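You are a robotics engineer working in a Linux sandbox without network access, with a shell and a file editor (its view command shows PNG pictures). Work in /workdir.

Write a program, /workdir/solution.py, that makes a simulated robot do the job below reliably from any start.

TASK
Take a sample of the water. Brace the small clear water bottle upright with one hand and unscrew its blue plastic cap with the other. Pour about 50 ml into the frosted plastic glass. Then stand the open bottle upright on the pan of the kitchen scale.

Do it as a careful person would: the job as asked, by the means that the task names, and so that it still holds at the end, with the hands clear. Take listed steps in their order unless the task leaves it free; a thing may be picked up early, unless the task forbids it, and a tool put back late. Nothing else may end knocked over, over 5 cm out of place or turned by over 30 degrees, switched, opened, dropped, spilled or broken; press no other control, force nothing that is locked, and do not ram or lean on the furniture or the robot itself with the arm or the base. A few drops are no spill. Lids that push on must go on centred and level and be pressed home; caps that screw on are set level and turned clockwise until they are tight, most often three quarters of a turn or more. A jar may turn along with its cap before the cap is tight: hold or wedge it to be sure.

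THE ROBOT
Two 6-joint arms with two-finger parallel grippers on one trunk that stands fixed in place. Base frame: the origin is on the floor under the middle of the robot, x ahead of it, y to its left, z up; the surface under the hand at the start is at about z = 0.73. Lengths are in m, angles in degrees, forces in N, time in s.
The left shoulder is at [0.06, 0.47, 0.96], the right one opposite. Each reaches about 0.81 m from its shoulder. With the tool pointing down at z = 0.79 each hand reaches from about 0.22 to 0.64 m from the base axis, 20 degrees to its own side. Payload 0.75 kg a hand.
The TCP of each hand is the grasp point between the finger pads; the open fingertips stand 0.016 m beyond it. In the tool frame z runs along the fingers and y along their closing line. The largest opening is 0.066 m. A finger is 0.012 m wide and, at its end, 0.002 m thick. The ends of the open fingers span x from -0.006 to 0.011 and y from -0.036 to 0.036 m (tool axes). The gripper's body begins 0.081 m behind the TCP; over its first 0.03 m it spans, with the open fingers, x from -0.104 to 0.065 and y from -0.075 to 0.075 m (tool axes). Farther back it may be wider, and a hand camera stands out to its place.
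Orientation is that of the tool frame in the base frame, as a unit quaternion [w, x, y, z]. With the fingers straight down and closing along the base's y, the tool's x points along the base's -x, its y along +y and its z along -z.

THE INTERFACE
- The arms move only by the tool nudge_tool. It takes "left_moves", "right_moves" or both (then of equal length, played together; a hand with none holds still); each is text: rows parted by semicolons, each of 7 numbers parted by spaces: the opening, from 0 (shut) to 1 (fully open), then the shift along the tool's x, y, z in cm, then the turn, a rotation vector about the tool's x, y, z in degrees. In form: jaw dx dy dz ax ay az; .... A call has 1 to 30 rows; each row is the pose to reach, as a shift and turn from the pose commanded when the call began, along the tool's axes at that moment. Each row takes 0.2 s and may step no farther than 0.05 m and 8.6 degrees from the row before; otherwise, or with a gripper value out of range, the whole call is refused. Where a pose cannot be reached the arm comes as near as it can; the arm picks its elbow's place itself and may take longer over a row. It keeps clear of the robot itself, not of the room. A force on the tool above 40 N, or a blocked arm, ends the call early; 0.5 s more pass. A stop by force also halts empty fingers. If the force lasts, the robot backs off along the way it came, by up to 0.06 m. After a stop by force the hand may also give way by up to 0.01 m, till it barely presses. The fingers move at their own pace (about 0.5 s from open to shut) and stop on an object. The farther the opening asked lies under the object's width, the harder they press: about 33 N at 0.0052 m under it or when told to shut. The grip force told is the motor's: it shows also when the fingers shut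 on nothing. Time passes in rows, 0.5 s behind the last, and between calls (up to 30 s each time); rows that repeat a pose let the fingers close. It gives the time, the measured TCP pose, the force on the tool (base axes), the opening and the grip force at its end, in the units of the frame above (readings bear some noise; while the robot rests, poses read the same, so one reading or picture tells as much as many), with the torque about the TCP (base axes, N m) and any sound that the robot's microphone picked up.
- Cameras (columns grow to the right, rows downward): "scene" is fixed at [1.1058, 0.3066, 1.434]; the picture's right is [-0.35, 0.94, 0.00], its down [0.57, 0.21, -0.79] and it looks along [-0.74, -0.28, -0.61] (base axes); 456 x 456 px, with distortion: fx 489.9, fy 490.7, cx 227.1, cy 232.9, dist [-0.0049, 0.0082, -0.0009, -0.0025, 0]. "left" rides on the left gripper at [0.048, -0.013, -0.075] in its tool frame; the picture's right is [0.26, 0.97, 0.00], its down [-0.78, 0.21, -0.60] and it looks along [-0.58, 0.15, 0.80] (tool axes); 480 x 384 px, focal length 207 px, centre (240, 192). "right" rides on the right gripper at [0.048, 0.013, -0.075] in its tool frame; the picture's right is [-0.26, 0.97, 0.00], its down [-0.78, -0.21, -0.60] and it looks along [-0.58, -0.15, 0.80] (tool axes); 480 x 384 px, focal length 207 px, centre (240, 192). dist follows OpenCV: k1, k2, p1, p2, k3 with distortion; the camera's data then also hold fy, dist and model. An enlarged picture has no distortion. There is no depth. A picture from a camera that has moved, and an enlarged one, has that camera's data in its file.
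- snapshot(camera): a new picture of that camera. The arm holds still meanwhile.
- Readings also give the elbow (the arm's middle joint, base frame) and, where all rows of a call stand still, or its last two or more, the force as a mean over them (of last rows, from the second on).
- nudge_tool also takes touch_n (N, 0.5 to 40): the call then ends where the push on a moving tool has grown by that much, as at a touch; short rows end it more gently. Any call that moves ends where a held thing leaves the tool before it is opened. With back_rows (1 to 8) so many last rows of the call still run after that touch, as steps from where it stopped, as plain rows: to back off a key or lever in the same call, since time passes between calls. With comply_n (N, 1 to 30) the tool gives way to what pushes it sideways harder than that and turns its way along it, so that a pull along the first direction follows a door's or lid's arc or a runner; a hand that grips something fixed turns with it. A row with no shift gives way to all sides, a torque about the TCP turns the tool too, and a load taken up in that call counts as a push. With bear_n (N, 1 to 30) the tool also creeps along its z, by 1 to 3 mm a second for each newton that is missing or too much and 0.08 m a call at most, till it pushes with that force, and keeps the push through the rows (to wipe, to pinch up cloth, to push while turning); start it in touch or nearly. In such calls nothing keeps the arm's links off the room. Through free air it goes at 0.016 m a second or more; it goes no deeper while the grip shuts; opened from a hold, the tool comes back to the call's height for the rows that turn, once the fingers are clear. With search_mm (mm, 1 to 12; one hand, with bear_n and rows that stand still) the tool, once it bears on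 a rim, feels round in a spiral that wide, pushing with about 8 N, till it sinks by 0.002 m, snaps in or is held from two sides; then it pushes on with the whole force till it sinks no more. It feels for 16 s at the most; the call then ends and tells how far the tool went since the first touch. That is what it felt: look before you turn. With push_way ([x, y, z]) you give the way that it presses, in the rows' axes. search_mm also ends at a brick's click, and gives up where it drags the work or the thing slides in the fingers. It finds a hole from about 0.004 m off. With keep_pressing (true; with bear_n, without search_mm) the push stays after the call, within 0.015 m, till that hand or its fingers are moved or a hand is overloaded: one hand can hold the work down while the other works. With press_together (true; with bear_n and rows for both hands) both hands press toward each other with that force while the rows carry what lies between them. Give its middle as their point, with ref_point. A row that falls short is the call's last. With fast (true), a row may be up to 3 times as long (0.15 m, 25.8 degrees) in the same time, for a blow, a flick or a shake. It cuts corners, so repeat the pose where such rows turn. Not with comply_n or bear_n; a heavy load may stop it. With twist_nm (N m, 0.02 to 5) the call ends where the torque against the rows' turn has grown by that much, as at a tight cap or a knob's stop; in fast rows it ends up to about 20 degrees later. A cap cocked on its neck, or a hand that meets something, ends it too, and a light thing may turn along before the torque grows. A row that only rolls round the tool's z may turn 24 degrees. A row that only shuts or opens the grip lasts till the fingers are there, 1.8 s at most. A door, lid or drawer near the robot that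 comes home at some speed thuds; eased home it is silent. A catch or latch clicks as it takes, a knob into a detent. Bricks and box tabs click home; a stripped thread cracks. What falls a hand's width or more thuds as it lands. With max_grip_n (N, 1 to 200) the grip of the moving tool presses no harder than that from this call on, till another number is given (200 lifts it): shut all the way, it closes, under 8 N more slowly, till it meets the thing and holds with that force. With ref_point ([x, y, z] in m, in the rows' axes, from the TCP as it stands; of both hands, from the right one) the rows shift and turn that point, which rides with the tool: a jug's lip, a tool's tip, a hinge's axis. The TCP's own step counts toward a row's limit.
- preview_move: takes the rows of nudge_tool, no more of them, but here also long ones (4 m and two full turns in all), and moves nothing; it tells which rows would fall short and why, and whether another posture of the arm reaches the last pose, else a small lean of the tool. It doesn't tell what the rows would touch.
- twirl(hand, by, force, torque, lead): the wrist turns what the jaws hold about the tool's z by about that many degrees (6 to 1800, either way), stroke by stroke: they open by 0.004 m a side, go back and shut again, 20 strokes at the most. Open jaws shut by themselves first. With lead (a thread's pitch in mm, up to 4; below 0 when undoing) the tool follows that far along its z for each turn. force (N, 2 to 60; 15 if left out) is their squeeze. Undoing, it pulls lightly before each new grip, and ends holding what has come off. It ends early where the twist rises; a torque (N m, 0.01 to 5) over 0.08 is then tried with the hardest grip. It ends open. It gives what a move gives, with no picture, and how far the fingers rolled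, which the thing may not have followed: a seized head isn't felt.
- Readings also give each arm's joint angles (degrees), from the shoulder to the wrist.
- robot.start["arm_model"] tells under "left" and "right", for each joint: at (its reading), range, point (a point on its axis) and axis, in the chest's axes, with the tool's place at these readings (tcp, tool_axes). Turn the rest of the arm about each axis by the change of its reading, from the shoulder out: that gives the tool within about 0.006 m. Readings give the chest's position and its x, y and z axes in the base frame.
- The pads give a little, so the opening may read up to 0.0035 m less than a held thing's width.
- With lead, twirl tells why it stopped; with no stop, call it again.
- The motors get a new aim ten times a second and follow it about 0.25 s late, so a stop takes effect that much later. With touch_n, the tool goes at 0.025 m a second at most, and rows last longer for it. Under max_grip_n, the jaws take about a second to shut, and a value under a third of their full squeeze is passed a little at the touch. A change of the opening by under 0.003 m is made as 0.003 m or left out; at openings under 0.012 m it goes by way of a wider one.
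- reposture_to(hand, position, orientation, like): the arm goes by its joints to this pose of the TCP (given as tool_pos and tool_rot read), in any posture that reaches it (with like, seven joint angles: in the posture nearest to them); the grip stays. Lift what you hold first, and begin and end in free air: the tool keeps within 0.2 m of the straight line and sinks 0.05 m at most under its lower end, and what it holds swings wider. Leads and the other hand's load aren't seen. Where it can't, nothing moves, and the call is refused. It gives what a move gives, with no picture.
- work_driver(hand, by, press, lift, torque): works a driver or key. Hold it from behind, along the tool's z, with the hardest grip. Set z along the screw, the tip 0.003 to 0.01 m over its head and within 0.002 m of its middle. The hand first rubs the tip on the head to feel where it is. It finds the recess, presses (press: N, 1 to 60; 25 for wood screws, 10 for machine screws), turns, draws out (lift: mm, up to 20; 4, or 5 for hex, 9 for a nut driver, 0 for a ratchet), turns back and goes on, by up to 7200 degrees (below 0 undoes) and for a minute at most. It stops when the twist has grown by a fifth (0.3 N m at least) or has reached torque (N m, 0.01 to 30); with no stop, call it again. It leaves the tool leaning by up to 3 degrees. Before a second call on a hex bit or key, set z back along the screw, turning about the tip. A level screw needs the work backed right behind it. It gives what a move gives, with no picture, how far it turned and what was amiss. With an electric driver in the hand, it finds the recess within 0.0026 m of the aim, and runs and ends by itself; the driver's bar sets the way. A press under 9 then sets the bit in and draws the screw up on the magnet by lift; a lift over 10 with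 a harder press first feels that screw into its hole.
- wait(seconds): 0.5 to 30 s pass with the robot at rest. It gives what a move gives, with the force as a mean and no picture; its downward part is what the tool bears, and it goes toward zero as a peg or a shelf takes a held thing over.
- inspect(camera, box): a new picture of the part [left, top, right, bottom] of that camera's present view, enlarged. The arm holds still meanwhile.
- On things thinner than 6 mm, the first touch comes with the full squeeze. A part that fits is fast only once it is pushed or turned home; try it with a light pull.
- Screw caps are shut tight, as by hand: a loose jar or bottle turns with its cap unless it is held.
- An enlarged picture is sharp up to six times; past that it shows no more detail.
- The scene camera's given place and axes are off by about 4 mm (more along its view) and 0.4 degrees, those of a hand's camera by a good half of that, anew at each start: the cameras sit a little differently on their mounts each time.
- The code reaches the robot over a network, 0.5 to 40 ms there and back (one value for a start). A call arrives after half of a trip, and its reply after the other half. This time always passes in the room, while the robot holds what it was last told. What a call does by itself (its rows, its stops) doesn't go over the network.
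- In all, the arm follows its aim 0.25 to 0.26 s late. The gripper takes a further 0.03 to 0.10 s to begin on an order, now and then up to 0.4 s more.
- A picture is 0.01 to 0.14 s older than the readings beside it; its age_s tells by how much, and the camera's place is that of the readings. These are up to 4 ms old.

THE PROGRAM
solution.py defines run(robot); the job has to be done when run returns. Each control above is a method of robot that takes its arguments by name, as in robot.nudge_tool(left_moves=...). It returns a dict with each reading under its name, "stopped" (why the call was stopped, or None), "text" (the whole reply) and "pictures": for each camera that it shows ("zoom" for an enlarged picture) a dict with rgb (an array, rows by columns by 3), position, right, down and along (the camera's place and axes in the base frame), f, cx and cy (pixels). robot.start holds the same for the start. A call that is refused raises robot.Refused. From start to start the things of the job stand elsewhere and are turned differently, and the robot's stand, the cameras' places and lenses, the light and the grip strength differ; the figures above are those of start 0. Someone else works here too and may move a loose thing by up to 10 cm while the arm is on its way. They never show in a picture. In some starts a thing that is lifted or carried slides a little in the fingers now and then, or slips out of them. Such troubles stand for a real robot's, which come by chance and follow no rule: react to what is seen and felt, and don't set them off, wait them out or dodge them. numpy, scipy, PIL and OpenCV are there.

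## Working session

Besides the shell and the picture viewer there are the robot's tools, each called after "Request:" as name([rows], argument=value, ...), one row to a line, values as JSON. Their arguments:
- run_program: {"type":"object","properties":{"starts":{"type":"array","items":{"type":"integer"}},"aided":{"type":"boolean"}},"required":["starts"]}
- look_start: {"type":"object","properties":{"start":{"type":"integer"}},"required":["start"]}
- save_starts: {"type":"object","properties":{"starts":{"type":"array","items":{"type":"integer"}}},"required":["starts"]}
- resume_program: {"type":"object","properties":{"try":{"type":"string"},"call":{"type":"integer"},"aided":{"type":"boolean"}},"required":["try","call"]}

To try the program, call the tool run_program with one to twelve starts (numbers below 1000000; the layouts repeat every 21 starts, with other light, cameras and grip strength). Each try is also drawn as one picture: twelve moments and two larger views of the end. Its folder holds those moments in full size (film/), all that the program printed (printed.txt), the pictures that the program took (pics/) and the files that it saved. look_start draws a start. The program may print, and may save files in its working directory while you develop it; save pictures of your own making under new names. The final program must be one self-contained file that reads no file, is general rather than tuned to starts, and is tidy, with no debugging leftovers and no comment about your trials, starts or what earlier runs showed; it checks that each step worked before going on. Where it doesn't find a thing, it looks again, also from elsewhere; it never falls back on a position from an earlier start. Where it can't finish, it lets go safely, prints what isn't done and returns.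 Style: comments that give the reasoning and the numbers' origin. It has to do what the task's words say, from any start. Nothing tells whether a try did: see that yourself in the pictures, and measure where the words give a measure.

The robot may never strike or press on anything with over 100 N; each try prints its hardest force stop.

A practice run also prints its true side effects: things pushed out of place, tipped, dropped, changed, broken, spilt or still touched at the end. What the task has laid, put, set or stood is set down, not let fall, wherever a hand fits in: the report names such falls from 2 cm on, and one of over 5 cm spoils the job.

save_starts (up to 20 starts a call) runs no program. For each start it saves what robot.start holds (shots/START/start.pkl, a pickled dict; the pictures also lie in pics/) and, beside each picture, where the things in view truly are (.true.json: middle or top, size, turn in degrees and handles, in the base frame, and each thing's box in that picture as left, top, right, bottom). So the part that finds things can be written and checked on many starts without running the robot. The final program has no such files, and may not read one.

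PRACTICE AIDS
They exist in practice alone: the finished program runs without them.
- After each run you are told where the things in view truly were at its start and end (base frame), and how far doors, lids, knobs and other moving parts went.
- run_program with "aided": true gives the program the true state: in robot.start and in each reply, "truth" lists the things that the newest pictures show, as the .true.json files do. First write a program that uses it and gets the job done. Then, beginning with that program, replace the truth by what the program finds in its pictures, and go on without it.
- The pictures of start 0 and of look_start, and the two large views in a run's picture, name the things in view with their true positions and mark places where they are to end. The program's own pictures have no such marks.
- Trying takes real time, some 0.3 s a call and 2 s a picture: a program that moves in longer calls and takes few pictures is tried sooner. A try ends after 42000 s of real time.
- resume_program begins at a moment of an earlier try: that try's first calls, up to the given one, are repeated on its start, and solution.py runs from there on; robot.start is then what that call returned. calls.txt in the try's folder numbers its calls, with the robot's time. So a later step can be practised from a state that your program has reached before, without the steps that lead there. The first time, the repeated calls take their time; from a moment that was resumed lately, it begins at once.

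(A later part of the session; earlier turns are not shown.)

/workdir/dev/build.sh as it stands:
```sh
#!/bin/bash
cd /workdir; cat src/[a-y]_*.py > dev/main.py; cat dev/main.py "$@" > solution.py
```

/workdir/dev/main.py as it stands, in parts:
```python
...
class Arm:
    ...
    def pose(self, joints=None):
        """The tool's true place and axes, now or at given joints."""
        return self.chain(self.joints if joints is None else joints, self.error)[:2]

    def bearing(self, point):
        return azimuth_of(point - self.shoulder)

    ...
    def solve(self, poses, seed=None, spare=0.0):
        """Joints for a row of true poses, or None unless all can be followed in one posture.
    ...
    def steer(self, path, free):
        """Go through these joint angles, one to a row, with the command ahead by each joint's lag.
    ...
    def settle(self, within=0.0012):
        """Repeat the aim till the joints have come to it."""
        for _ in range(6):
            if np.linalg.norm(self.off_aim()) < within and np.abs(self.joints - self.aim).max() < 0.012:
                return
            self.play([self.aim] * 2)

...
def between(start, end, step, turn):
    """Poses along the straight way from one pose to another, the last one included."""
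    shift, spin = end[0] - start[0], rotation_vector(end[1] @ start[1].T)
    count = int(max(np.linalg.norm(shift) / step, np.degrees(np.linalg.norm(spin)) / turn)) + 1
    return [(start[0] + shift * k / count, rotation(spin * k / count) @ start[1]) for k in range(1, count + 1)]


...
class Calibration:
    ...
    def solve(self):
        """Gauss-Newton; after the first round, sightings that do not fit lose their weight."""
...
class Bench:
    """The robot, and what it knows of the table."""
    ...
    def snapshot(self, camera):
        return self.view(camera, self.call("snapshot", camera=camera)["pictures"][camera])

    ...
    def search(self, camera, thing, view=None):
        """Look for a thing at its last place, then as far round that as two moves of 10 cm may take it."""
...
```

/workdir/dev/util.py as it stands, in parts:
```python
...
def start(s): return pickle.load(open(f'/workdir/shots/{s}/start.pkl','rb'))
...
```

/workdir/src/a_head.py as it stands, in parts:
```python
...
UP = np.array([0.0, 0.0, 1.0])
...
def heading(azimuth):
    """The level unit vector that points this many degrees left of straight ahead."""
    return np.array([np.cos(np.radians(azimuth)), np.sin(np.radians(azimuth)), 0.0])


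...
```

View /tmp/m.png

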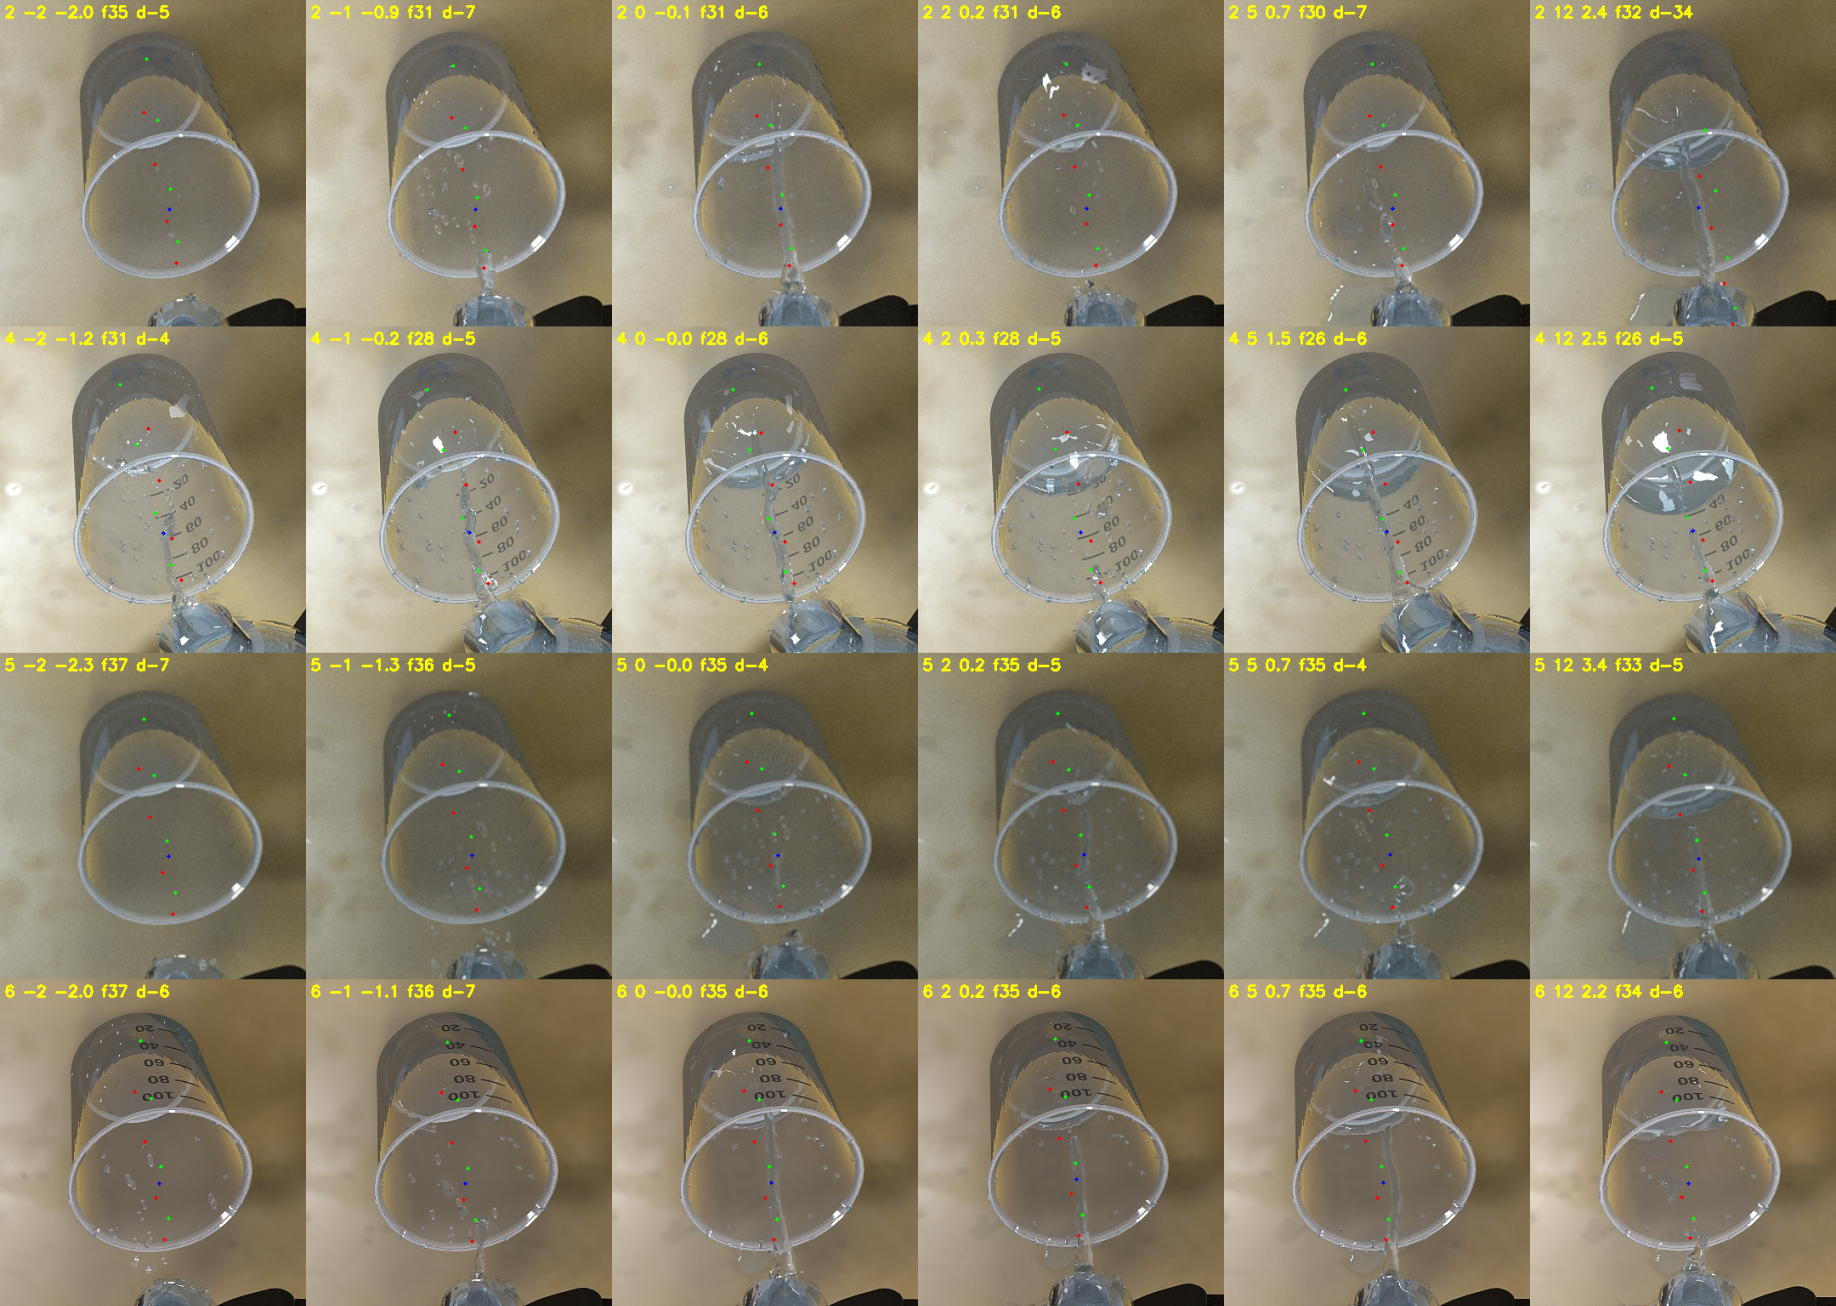

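```bash
cd /workdir; grep -vE "^LABEL|sight |MOUTH|GAUGE" runs/027_start4/log.txt | awk '/>> lift/{f=1} f' | head -75 | cut -c1-235; grep -E "work_spot|grip_bottle" runs/027_start4/log.txt | cut -c1-200
```

```text
#101 t=136.5 >> lift
HELD # 102 gap 0.0528 marks 747 band 6.5 firm change [-0.1 -0.2] [-0.6 -0.2] true-believed in tool [-7.9 -0.8  5.2] tilt 1 believed 0.1
#103 t=138.0   l.move at [ 427. -140.  853.] off [ -0.2   2.5 -17.1] dq [-0.1  1.4 -0.   0.3  0.1 -0. ] sag [-0.  -2.3 -0.4 -0.4 -0.3  0.3] gap 0.0525 F [10.7, -17.9, -14.2] q [ 60.  56.  73.  -2. -27.   0.]
#106 t=141.3   l.settle at [ 428. -142.  870.] off [ 0.4 -0.1 -0.2] dq [-0.   0.1 -0.1  0.1 -0.1 -0.3] sag [ 0.1 -3.  -0.6 -0.  -0.2  0.2] gap 0.052 F [1.4, -0.8, -14.9] q [ 60.  54.  73.  -2. -28.   0.]
HELD # 107 gap 0.052 marks 747 band 32.6 SLIPPED change [28.3  0.8] [ 1.2 -2.8] true-believed in tool [-4.9  0.3  5.4] tilt 1 believed 0.2
#107 t=141.4 >> put_back
HELD # 108 gap 0.052 marks 747 band 32.2 SLIPPED change [28.1 -0.6] [ 1.  -1.5] true-believed in tool [-8.6  0.3  5.4] tilt 1 believed 0.2
#108 t=141.6 >> set_down [ 0.4212 -0.1388  0.73  ] -59.374102826504924
#109 t=142.9   l.move at [ 428. -151.  881.] off [ 0.6 -2.  16.7] dq [ 0.  -1.4 -0.   0.   0.3  0.2] sag [ 0.1 -3.  -0.6 -0.  -0.2  0.2] gap 0.052 F [-10.7, 18.8, 4.3] q [ 60.  55.  71.  -3. -27.   1.]
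#111 t=144.8   l.sink at [ 425. -150.  868.] off [-2.1 -1.9  3.8] dq [ 0.1 -0.3 -0.  -0.7  0.1  1. ] sag [ 0.1 -1.8 -0.4  0.2 -0.6 -0.1] gap 0.052 F [1.0, -3.3, 3.0] q [ 61.  56.  71.  -4. -27.   2.]
#112 t=146.6   l.release at [ 425. -150.  868.] off [-2.2 -1.8  3.5] dq [ 0.1 -0.3 -0.  -0.7  0.   0.9] sag [ 0.1 -1.8 -0.4  0.2 -0.6 -0.1] gap 0.066 F [1.7, -1.7, 2.6] q [ 61.  56.  71.  -4. -27.   2.]
#113 t=149.8   l.move at [382. -71. 870.] off [0.4 0.6 0.5] dq [ 0.1  0.1  0.1  0.7 -0.6 -0.6] sag [-0.  -1.9 -0.5 -0.3 -0.1  0.3] gap 0.066 F [7.9, -13.4, -11.0] q [ 61.  43.  99.  -2. -43.   0.]
#113 t=149.8 << set_down None bottle [0.424, -0.147, 0.826] -60.0 0 @ 149.8
#113 t=149.8 << put_back None bottle [0.424, -0.147, 0.826] -60.0 0 @ 149.8
#113 t=149.8 >> close_on_bottle [ 0.4212 -0.1388  0.73  ] -59.374102826504924
#114 t=150.9   l.move at [378. -67. 842.] off [-0.3 -1.7  7.2] dq [ 0.  -0.6  0.  -0.3 -0.2  0.2] sag [-0.  -1.4 -0.5 -0.1  0.   0.2] gap 0.066 F [0.7, -2.6, 5.7] q [ 61.  47. 100.  -3. -47.   1.]
#116 t=152.8   l.settle at [378. -66. 837.] off [-0.1 -0.2  1.6] dq [-0.  -0.3  0.1 -0.1  0.3  0.3] sag [-0.  -1.  -0.5 -0.  -0.4 -0.2] gap 0.066 F [0.3, -1.5, 4.6] q [ 60.  47. 100.  -3. -47.   1.]
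#118 t=154.0   l.move at [396. -94. 835.] off [ 1.4  1.1 -0.1] dq [-0.2 -0.   0.1 -0.3 -0.   0. ] sag [ 0.1 -0.9 -0.6  0.2 -0.3 -0.2] gap 0.066 F [-5.5, 12.2, 7.8] q [ 60.  51.  90.  -3. -41.   1.]
#118 t=154.0   l.settle at [396. -94. 835.] off [ 1.4  1.1 -0.1] dq [-0.2 -0.   0.1 -0.3 -0.   0. ] sag [ 0.1 -0.9 -0.6  0.2 -0.3 -0.2] gap 0.066 F [-5.5, 12.2, 7.8] q [ 60.  51.  90.  -3. -41.   1.]
#120 t=155.0   l.move at [ 398. -101.  835.] off [ 0.1  0.4 -0.4] dq [-0.   0.1  0.1  0.1 -0.3 -0. ] sag [ 0.1 -1.  -0.6  0.1 -0.1 -0.2] gap 0.066 F [-6.4, 14.0, 7.6] q [ 61.  52.  88.  -3. -41.   1.]
#120 t=155.0   l.settle at [ 398. -101.  835.] off [ 0.1  0.4 -0.4] dq [-0.   0.1  0.1  0.1 -0.3 -0. ] sag [ 0.1 -1.  -0.6  0.1 -0.1 -0.2] gap 0.066 F [-6.4, 14.0, 7.6] q [ 61.  52.  88.  -3. -41.   1.]
#121 t=157.8   l.move at [ 425. -149.  833.] off [-0.6 -0.6 -1.6] dq [-0.   0.3 -0.2 -0.5 -0.3  0.1] sag [ 0.1 -1.3 -0.5  0.5  0.1 -0.3] gap 0.066 F [-9.4, 18.4, 7.3] q [ 61.  60.  69.  -3. -30.   1.]
#122 t=160.2   l.grip at [ 426. -149.  834.] off [ 0.2 -0.6 -1.5] dq [ 0.1  0.4 -0.3  0.4 -0.2 -0.4] sag [ 0.1 -1.3 -0.5  0.5  0.1 -0.3] gap 0.0517 F [-4.9, 10.2, 7.6] q [ 61.  60.  69.  -2. -30.   0.]
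#123 t=160.3 << close_on_bottle True bottle [0.424, -0.148, 0.826] -60.0 0 @ 160.2
HELD # 124 gap 0.0517 marks 727 band -0.1 firm change [-0. -0.] [-0.1  0. ] true-believed in tool [-0.6 -1.3  3.8] tilt 0 believed 0.1
#125 t=161.6   l.move at [ 424. -146.  838.] off [ -2.3   3.4 -26. ] dq [-0.   2.   0.  -0.2  0.3  0.1] sag [ 0.1 -2.8 -0.5  0.7 -0.1 -0.4] gap 0.0517 F [12.3, -19.6, -18.1] q [ 61.  58.  71.  -2. -27.   0.]
   TEXT 126 ['stops so far: 1, the hardest at 40 N', 'stopped in row 2 (left hand): the force on the tool passed its limit at 40 N (the readings are from after the stop); the commanded pose is now the measured one']
   TEXT 127 ['stops so far: 1, the hardest at 40 N']
#127 t=163.5   l.swing at [ 424. -145.  838.] off [-0.1  0.1 -0.5] dq [-0.  -0.  -0.  -0.1  0.3  0.2] sag [ 0.1 -2.8 -0.5  0.7 -0.1 -0.4] gap 0.0517 F [4.1, -8.9, -10.4] q [ 61.  58.  71.  -2. -26.   0.]
   TEXT 128 ['stops so far: 1, the hardest at 40 N']
   TEXT 129 ['stops so far: 1, the hardest at 40 N']
   TEXT 130 ['stops so far: 1, the hardest at 40 N']
   TEXT 131 ['stops so far: 2, the hardest at 40 N', 'stopped in row 2 (left hand): the force on the tool passed its limit at 40 N (the readings are from after the stop); the commanded pose is now the measured one']
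   TEXT 132 ['stops so far: 2, the hardest at 40 N']
#132 t=168.7   l.swing at [ 424. -148.  849.] off [ 0.2 -0.7  4.6] dq [-0.  -0.4 -0.  -0.2  0.1  0. ] sag [ 0.1 -4.6 -0.6  0.5 -0.1 -0.3] gap 0.0517 F [6.7, -10.9, -16.0] q [ 61.  57.  71.  -3. -27.   1.]
   TEXT 133 ['stops so far: 3, the hardest at 40 N', 'stopped in row 5 (left hand): the force on the tool passed its limit at 40 N (the readings are from after the stop); the commanded pose is now the measured one']
   TEXT 134 ['stops so far: 3, the hardest at 40 N']
#134 t=171.1   l.swing at [ 425. -149.  857.] off [ 0.1 -0.2  2.5] dq [-0.  -0.2  0.  -0.2 -0.   0.2] sag [ 0.1 -4.6 -0.6  0.5 -0.1 -0.3] gap 0.0517 F [8.2, -12.9, -17.4] q [ 61.  56.  71.  -2. -27.   0.]
   TEXT 135 ['stops so far: 3, the hardest at 40 N']
   TEXT 136 ['stops so far: 3, the hardest at 40 N']
#136 t=173.4   l.settle at [ 425. -150.  865.] off [-1.3 -0.5  1.8] dq [ 0.1 -0.3  0.2 -0.   0.2 -0.2] sag [ 0.1 -4.1 -0.4 -0.1 -0.5  0.1] gap 0.0517 F [10.1, -17.5, -11.1] q [ 61.  56.  71.  -2. -27.   0.]
HELD # 137 gap 0.0517 marks 727 band 0.4 firm change [-0.4 -0.2] [-1.8  0. ] true-believed in tool [-0.4 -0.8  3.4] tilt 1 believed 1.7
   TEXT 138 ['stops so far: 4, the hardest at 40 N', 'stopped in row 3 (left hand): the force on the tool passed its limit at 40 N (the readings are from after the stop); the commanded pose is now the measured one']
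   TEXT 139 ['stops so far: 4, the hardest at 40 N']
#139 t=175.4   l.swing at [ 423. -147.  859.] off [ 0.1 -0.2  1.4] dq [ 0.  -0.1 -0.   0.3  0.  -0.3] sag [ 0.1 -4.1 -0.4 -0.1 -0.5  0.1] gap 0.0517 F [9.3, -16.0, -15.7] q [ 61.  56.  72.  -2. -25.  -0.]
   TEXT 140 ['stops so far: 5, the hardest at 40 N', 'stopped in row 4 (left hand): the force on the tool passed its limit at 40 N (the readings are from after the stop); the commanded pose is now the measured one']
   TEXT 141 ['stops so far: 5, the hardest at 40 N']
#141 t=177.4   l.swing at [ 422. -150.  864.] off [-1.3 -0.8  0.1] dq [ 0.1 -0.  -0.  -0.5  0.1  0.5] sag [ 0.1 -4.1 -0.4 -0.1 -0.5  0.1] gap 0.0517 F [4.0, -8.2, -15.3] q [ 61.  55.  71.  -3. -25.   1.]
   TEXT 142 ['stops so far: 6, the hardest at 40 N', 'stopped in row 4 (left hand): the force on the tool passed its limit at 40 N (the readings are from after the stop); the commanded pose is now the measured one']
   RAISE move the left arm stopped: stopped in row 4 (left hand): the force on the tool passed its limit at 40 N (the readings are from after the stop); the commanded pose is now the measured one
#142 t=178.6 >> put_back
HELD # 143 gap 0.0517 marks 727 band 0.3 firm change [-0.7 -0. ] [-2.1 -0.1] true-believed in tool [-0.5 -0.9  3.2] tilt 1 believed 0.3
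#143 t=178.8 >> set_down [ 0.4232 -0.144   0.73  ] -59.374102826504924
   TEXT 144 ['stops so far: 6, the hardest at 40 N']
#144 t=179.6   l.swing at [ 425. -151.  870.] off [ 0.1 -0.2  1.1] dq [ 0.1 -0.1 -0.   0.7  0.  -0.5] sag [ 0.1 -4.1 -0.4 -0.1 -0.5  0.1] gap 0.0517 F [11.0, -15.5, -15.1] q [ 61.  55.  71.  -1. -24.  -1.]
   TEXT 145 ['stops so far: 6, the hardest at 40 N']
#145 t=180.5   l.move at [ 424. -152.  875.] off [-1.6 -3.3 17.5] dq [ 0.2 -1.4  0.1 -0.4 -0.2  0. ] sag [-0.  -3.  -0.4  0.3 -0.4  0.1] gap 0.0517 F [2.8, -4.1, -2.1] q [ 61.  55.  71.  -3. -25.   1.]
   TEXT 146 ['stops so far: 6, the hardest at 40 N']
   TEXT 147 ['stops so far: 6, the hardest at 40 N']
   TEXT 148 ['stops so far: 6, the hardest at 40 N']
#148 t=183.4   l.settle at [ 426. -149.  859.] off [0.4 0.3 1.7] dq [-0.1 -0.2  0.1 -0.1  0.   0.1] sag [-0.  -1.6 -0.4  0.4 -0.5 -0.2] gap 0.0517 F [-4.8, 5.8, 3.1] q [ 61.  56.  71.  -3. -25.   1.]
   TEXT 149 ['stops so far: 6, the hardest at 40 N']
#149 t=185.7   l.move at [ 429. -149.  834.] off [2.9 0.2 6.9] dq [-0.1 -0.5 -0.   1.  -0.3 -0.8] sag [-0.  -1.6 -0.4  0.4 -0.5 -0.2] gap 0.0517 F [-8.5, 15.8, 10.5] q [ 61.  60.  69.  -2. -28.  -0.]
#149 t=185.7   l.sink at [ 429. -149.  834.] off [2.9 0.2 6.9] dq [-0.1 -0.5 -0.   1.  -0.3 -0.8] sag [-0.  -1.6 -0.4  0.4 -0.5 -0.2] gap 0.0517 F [-8.5, 15.8, 10.5] q [ 61.  60.  69.  -2. -28.  -0.]
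   TEXT 150 ['stops so far: 6, the hardest at 40 N']
#150 t=187.5   l.release at [ 429. -149.  832.] off [ 3.  -0.2  5.6] dq [-0.1 -0.2 -0.2  1.  -0.3 -0.8] sag [-0.  -1.6 -0.4  0.4 -0.5 -0.2] gap 0.0658 F [-7.8, 13.1, 8.0] q [ 61.  60.  69.  -2. -28.  -0.]
   TEXT 151 ['stops so far: 6, the hardest at 40 N']
#151 t=190.7   l.move at [382. -71. 830.] off [ 2.2  0.5 -1.2] dq [-0.1  0.2 -0.3  0.3  0.1 -0.2] sag [-0.  -1.8 -0.2  0.1 -0.6  0. ] gap 0.0658 F [8.1, -13.3, -12.1] q [ 60.  48.  97.  -2. -44.   1.]
#151 t=190.7 << set_down None bottle [0.426, -0.147, 0.826] -60.0 0 @ 190.7
#151 t=190.7 << put_back None bottle [0.426, -0.147, 0.826] -60.0 0 @ 190.7
#151 t=190.7 >> close_on_bottle [ 0.4232 -0.144   0.73  ] -59.374102826504924
   TEXT 152 ['stops so far: 6, the hardest at 40 N']
#152 t=191.6   l.move at [381. -72. 838.] off [ 0.7 -0.6  3.1] dq [-0.1 -0.1 -0.1 -0.2 -0.4  0. ] sag [-0.  -1.8 -0.2  0.2 -0.3 -0. ] gap 0.0658 F [6.2, -11.5, -8.9] q [ 61.  48.  98.  -3. -47.   1.]
   TEXT 153 ['stops so far: 6, the hardest at 40 N']
#153 t=192.6   l.settle at [380. -70. 836.] off [0.6 1.  0.6] dq [-0.1 -0.2  0.2  0.1  0.1  0.2] sag [-0.  -1.8 -0.3  0.2 -0.3 -0. ] gap 0.0658 F [3.1, -7.0, -10.8] q [ 61.  48.  98.  -3. -46.   1.]
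#58 t=62.9 >> grip_bottle -59.374102826504924
#77 t=85.8 << grip_bottle None bottle [0.424, -0.143, 0.826] -57.0 1 @ 85.7
```

```bash
cd /workdir; grep -vE "^LABEL|sight |MOUTH|GAUGE|TEXT" runs/027_start4/log.txt | awk '/<< close_on_bottle/{n++} n>=6' | head -32 | cut -c1-235; for r in runs/02[1237]_*; do echo $r $(grep -E " l\.(move|settle)" $r/log.txt | grep -v "gap 0.06" | python3 -c "
import sys,re,numpy as np
o=[]
for l in sys.stdin:
    F=eval(re.search(r'F (\[.*?\])',l).group(1)); p=[float(x) for x in re.search(r'at \[(.*?)\]',l).group(1).split()]
    o.append((round(np.linalg.norm(F)),round(np.hypot(p[0]-60,p[1]-470))))
print(o[:4],max(o) if o else '')"); done
```

```text
#269 t=316.0 << close_on_bottle True bottle [0.422, -0.139, 0.826] -58.0 0 @ 315.9
HELD # 270 gap 0.052 marks 733 band 0.0 firm change [-0.  0.] [-0.  0.] true-believed in tool [-0.7 -0.8  3.9] tilt 0 believed 0.0
#271 t=317.3   l.move at [ 422. -136.  842.] off [ -1.7   3.7 -24.8] dq [ 0.   1.8  0.1  0.6  0.4 -0.7] sag [-0.  -2.8 -0.3  0.1 -0.6  0.1] gap 0.052 F [10.5, -17.6, -17.1] q [ 60.  56.  74.  -2. -28.   0.]
#273 t=319.2   l.settle at [ 424. -140.  865.] off [-0.1  0.3 -1.2] dq [ 0.   0.1  0.1  0.2 -0.3 -0.3] sag [-0.1 -3.1 -0.6 -0.3 -0.5  0.3] gap 0.052 F [1.8, -2.7, -12.0] q [ 60.  54.  74.  -3. -29.   1.]
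HELD # 274 gap 0.052 marks 733 band 0.2 firm change [-0.1 -0. ] [-0.9 -0. ] true-believed in tool [-0.7  0.5  3.8] tilt 1 believed 0.9
#275 t=321.1   l.move at [ 425. -140.  938.] off [0.1 0.3 1.7] dq [-0.  -0.2  0.1 -0.2 -0.1  0.3] sag [-0.1 -3.  -0.7 -0.1 -0.3  0.1] gap 0.052 F [0.0, -2.2, -13.8] q [ 60.  46.  75.  -3. -20.   1.]
#275 t=321.1   l.settle at [ 425. -140.  938.] off [0.1 0.3 1.7] dq [-0.  -0.2  0.1 -0.2 -0.1  0.3] sag [-0.1 -3.  -0.7 -0.1 -0.3  0.1] gap 0.052 F [0.0, -2.2, -13.8] q [ 60.  46.  75.  -3. -20.   1.]
HELD # 276 gap 0.052 marks 733 band 0.4 firm change [-0.1 -0.1] [-1. -0.] true-believed in tool [-1.   0.4  3.7] tilt 0 believed 0.3
#276 t=321.3 << lift None bottle [0.424, -0.139, 0.928] -58.0 0 @ 321.1
#277 t=321.4 >> plan_pour
#277 t=321.6 << plan_pour (Plan(toward=np.float64(-103.26180414644539), azimuth=np.float64(-25.261804146445385), floor=0.033), array([ 1.0083,  0.6998,  0.7777, -0.0249,  1.3088, -0.0252])) bottle [0.424, -0.139, 0.928] -58.0 0 @ 321.3
#278 t=327.4   l.move at [476. 241. 948.] off [ 2.2 -2.2 11.3] dq [-0.1 -1.1 -0.5 -0.4  0.4  0.1] sag [-0.  -2.  -0.3 -0.1 -0.7  0.1] gap 0.052 F [10.8, -9.1, -13.2] q [ 32.  13. 137.   4. -50.  -3.]
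#279 t=331.6   r.glide at [387.  39. 978.] off [  0.6  -0.5 -14.5] dq [-0.2  1.3  0.1  0.4  0.1 -0.1] sag [-0.1 -1.6 -0.5 -0.3 -0.   0. ] gap 0.0658 F [-6.7, -13.8, -3.3] q [58. 41. 45. -1. 75. -2.]
#281 t=333.5   r.settle at [386.  39. 992.] off [-0.3 -0.9 -1.1] dq [ 0.   0.1  0.  -0.2  0.3  0.1] sag [-0.  -2.2 -0.5 -0.2 -0.1 -0. ] gap 0.0658 F [1.0, 1.5, -6.3] q [58. 40. 45. -2. 75. -1.]
HELD # 283 gap 0.052 marks 733 band 0.2 firm change [-0.2 -0. ] [-1.1 -0.1] true-believed in tool [0.1 0.6 3.9] tilt 1 believed 1.5
#284 t=336.4   l.move at [476. 248. 870.] off [1.8 0.4 6.5] dq [-0.2 -0.7 -0.  -0.1 -0.2  0.3] sag [ 0.1 -1.5 -0.3 -0.  -0.5 -0.2] gap 0.052 F [-5.1, 7.0, 6.4] q [ 38.  26. 134.  23. -57. -48.]
#285 t=337.4   l.settle at [476. 248. 866.] off [1.1 0.2 1.9] dq [-0.1 -0.1 -0.1 -0.2 -0.2  0.3] sag [ 0.2 -1.4 -0.3  0.1 -0.4 -0.4] gap 0.052 F [-6.8, 4.9, 4.4] q [ 38.  26. 134.  23. -57. -48.]
HELD # 289 gap 0.052 marks 733 band 0.1 firm change [ 0. -0.] [-0.8 -0.1] true-believed in tool [0.3 0.1 4.5] tilt 42 believed 42.0
HELD # 293 gap 0.052 marks 733 band 0.1 firm change [-0.1 -0.1] [-1.1  0. ] true-believed in tool [-0.1 -0.3  3.9] tilt 44 believed 43.8
HELD # 297 gap 0.052 marks 733 band -0.0 firm change [-0.3 -0.2] [-1.4  0.1] true-believed in tool [-0.3 -0.4  4.4] tilt 46 believed 45.9
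HELD # 301 gap 0.052 marks 733 band 0.1 firm change [-0.1 -0.1] [-1.  0.] true-believed in tool [-0.1 -0.6  4.8] tilt 48 believed 47.9
HELD # 305 gap 0.052 marks 733 band -0.1 firm change [-0. -0.] [-0.8 -0.1] true-believed in tool [-0.4 -0.4  4.1] tilt 50 believed 50.2
HELD # 309 gap 0.052 marks 733 band -0.2 firm change [-0.  -0.1] [-0.9 -0. ] true-believed in tool [ 0.3 -0.6  3.9] tilt 52 believed 52.0
HELD # 313 gap 0.052 marks 733 band -0.1 firm change [-0.3 -0.2] [-1.3  0. ] true-believed in tool [0.3 0.4 4.5] tilt 54 believed 53.9
HELD # 317 gap 0.052 marks 733 band -0.0 firm change [ 0. -0.] [-0.8 -0.1] true-believed in tool [-0.3  0.3  4.4] tilt 56 believed 56.2
HELD # 321 gap 0.052 marks 733 band -0.0 firm change [-0.1 -0.1] [-1.  0.] true-believed in tool [-0.1 -0.3  4.9] tilt 58 believed 57.9
HELD # 325 gap 0.052 marks 733 band -0.0 firm change [ 0.1 -0.1] [-0.7 -0. ] true-believed in tool [ 0.  -0.6  4. ] tilt 60 believed 60.4
HELD # 329 gap 0.052 marks 733 band -0.1 firm change [-0.  -0.1] [-1. -0.] true-believed in tool [-0.  -0.2  4.8] tilt 62 believed 61.8
HELD # 333 gap 0.052 marks 733 band 0.1 firm change [ 0.  -0.2] [-0.9  0.1] true-believed in tool [-0.5 -0.4  3.9] tilt 64 believed 63.9
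HELD # 337 gap 0.052 marks 733 band 0.1 firm change [ 0.2 -0.2] [-0.7  0. ] true-believed in tool [-0.7 -0.5  4.2] tilt 66 believed 65.9
HELD # 341 gap 0.052 marks 733 band 0.1 firm change [ 0.1 -0.1] [-0.8  0. ] true-believed in tool [-0.8 -0.   3.9] tilt 68 believed 68.3
HELD # 345 gap 0.052 marks 733 band 0.2 firm change [ 0.1 -0.1] [-0.8  0. ] true-believed in tool [-0.5  0.3  4. ] tilt 70 believed 69.9
runs/021_start0 [(29, 715), (30, 716), (28, 718), (28, 718)] (30, 716)
runs/021_start1 [(25, 714), (11, 717), (12, 717), (12, 717)] (25, 714)
runs/021_start26 [(28, 711), (26, 713), (13, 714), (13, 714)] (28, 711)
runs/021_start7 [(35, 723), (14, 733), (37, 732), (16, 741)] (37, 748)
runs/022_start1 [(23, 670), (11, 673), (12, 676), (20, 676)] (23, 670)
runs/022_start2 [(16, 654), (16, 654), (7, 656), (20, 661)] (31, 660)
runs/022_start26 [(24, 668), (12, 668), (13, 672), (13, 672)] (24, 668)
runs/022_start7 [(28, 697), (13, 699), (15, 702), (13, 702)] (28, 697)
runs/023_start2 [(22, 647), (13, 649), (22, 650), (20, 649)] (22, 650)
runs/023_start3 [(24, 661), (11, 664), (14, 665), (14, 665)] (24, 661)
runs/027_start2 [(22, 647), (14, 651), (19, 652), (15, 653)] (22, 647)
runs/027_start4 [(25, 712), (15, 714), (22, 722), (29, 716)] (29, 716)
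runs/027_start5 [(25, 668), (13, 672), (14, 674), (14, 674)] (25, 668)
runs/027_start6 [(19, 668), (22, 668), (18, 674), (24, 665)] (24, 665)
```

```bash
cd /workdir; cat > dev/lift_exp.py <<'E'

def run(robot):
    robot.start['pictures']={c:robot.snapshot(camera=c)['pictures'][c] for c in('left','right','scene')}
    b=Bench(robot); a=b.left; a.opening=0.0; a.sag=np.radians([0.1,-1.3,-0.5,0.5,0.1,-0.3])
    p0,R0=a.pose(); inward=-heading(a.bearing(p0))
    def st(): return 'z%.0f r%.0f F%.0f sag%.1f/%.1f'%(1000*(a.pose()[0]-p0)[2],1000*(a.pose()[0]-p0)@inward,np.linalg.norm(a.force),*np.degrees(a.sag[1:3]))
    def back():
        for t in (p0+UP*0.03,p0-UP*0.002):
            for _ in range(4):
                try: a.steer(a.solve(between(a.pose(a.aim),(t,R0),.012,4))*1,True); break
                except Overloaded: print('   stop on the way back')
        a.settle(.003)
    def path(t,step): return a.solve(between(a.pose(a.aim),(t,R0),step,4))
    for name,step,f in [('fast',.016,None),('slow',.004,None),('slow',.004,None),('fast',.016,None),('vfast',.03,None),('stairs',.03,stairs),('stairs',.03,stairs)]:
        out=[]
        for t in (p0+UP*.03,p0+UP*.1,p0+UP*.1+inward*.06):
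            P=path(t,step); P=f([a.aim]+P) if f else P+P[-1:]
            try: a.steer(P,True); a.steer([a.aim]*2,True); out.append('ok '+st())
            except Overloaded as e: out.append('STOP '+str(e)[33:40]+st())
        print(name,' | '.join(out)); back()
E
dev/build.sh dev/lift_exp.py; sed -n '121,124p' runs/027_start4/calls.txt
```

```text
121 157.8 s nudge_tool
122 160.2 s nudge_tool
123 160.2 s snapshot
124 160.3 s snapshot
```

Request:
resume_program(try="027_start4", call=123, aided=true)

```text
start 4: the program ran to its end; ended at 275 s after 96 calls; force stops 16, the hardest at 40 N; side effects: bottle blue tipped; bottle blue is still touched; picture: runs/028_start4/film.png
truly, at the start (base frame, m): still water bottle middle [0.422, -0.141, 0.826], turned -63.0 degrees; frosted plastic glass middle [0.452, 0.172, 0.763], turned 83.0 degrees; kitchen scale pan top [0.61, 0.068, 0.748], turned 0.0 degrees; bottle cap middle [0.422, -0.141, 0.918], turned -63.0 degrees; wooden cube middle [0.555, 0.295, 0.75], turned -78.0 degrees; kitchen scale middle [0.61, 0.05, 0.739], turned 0.0 degrees; plastic spoon middle [0.267, -0.496, 0.785], turned -149.0 degrees; large plastic mug middle [0.251, -0.49, 0.773], turned 120.0 degrees; wooden cube middle [0.585, 0.355, 0.75], turned -63.0 degrees
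truly, at the end (base frame, m): still water bottle middle [0.423, -0.147, 0.822], turned -60.0 degrees; frosted plastic glass middle [0.452, 0.172, 0.763], turned 83.0 degrees; kitchen scale pan top [0.61, 0.068, 0.748], turned 0.0 degrees; bottle cap middle [0.536, -0.311, 0.738], turned 72.0 degrees; kitchen scale tare button middle [0.665, -0.036, 0.749], slid to -0.0 (shut 0.0, open 0.002); plastic spoon middle [0.267, -0.496, 0.785], turned -149.0 degrees; kitchen scale middle [0.61, 0.05, 0.739], turned 0.0 degrees; large plastic mug middle [0.251, -0.49, 0.773], turned 120.0 degrees; steel nail middle [0.307, -0.714, 0.835], turned -97.0 degrees; plastic bowl middle [0.694, -0.474, 0.761], turned -90.0 degrees; steel nail middle [0.295, -0.803, 0.835], turned -97.0 degrees; teaspoon middle [0.81, -0.29, 0.737], turned -10.0 degrees
truly, parts that move: kitchen scale tare button slides from 0 (shut) to 2 (open) mm: -0 at the start, -0 to -0 on the way, -0 at the end
fast ok z7 r3 F25 sag-4.2/-0.6 | STOP row 3 (z3 r5 F1 sag-4.2/-0.6 | STOP row 3 (z4 r14 F20 sag-4.2/-0.6
slow ok z6 r4 F24 sag-4.1/-0.5 | STOP row 3 (z6 r4 F4 sag-4.1/-0.5 | ok z116 r60 F3 sag-1.9/-0.4
slow ok z7 r5 F10 sag-2.3/-0.5 | STOP row 4 (z7 r5 F5 sag-2.3/-0.5 | ok z98 r61 F20 sag-2.7/-0.5
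fast ok z6 r5 F16 sag-2.3/-0.1 | STOP row 3 (z6 r7 F11 sag-2.3/-0.1 | ok z98 r61 F14 sag-2.7/-0.6
vfast ok z6 r6 F10 sag-2.1/-0.6 | STOP row 3 (z5 r6 F2 sag-2.1/-0.6 | STOP row 4 (z6 r35 F19 sag-2.1/-0.6
stairs STOP row 11 z-3 r2 F15 sag-1.7/-0.7 | STOP row 5 (z-2 r1 F17 sag-1.7/-0.7 | STOP row 5 (z4 r-1 F6 sag-1.7/-0.7
   stop on the way back
stairs STOP row 11 z-4 r3 F2 sag-1.9/-0.4 | STOP row 5 (z-3 r4 F20 sag-1.9/-0.4 | STOP row 4 (z-0 r3 F5 sag-1.9/-0.4
   stop on the way back
   stop on the way back
```

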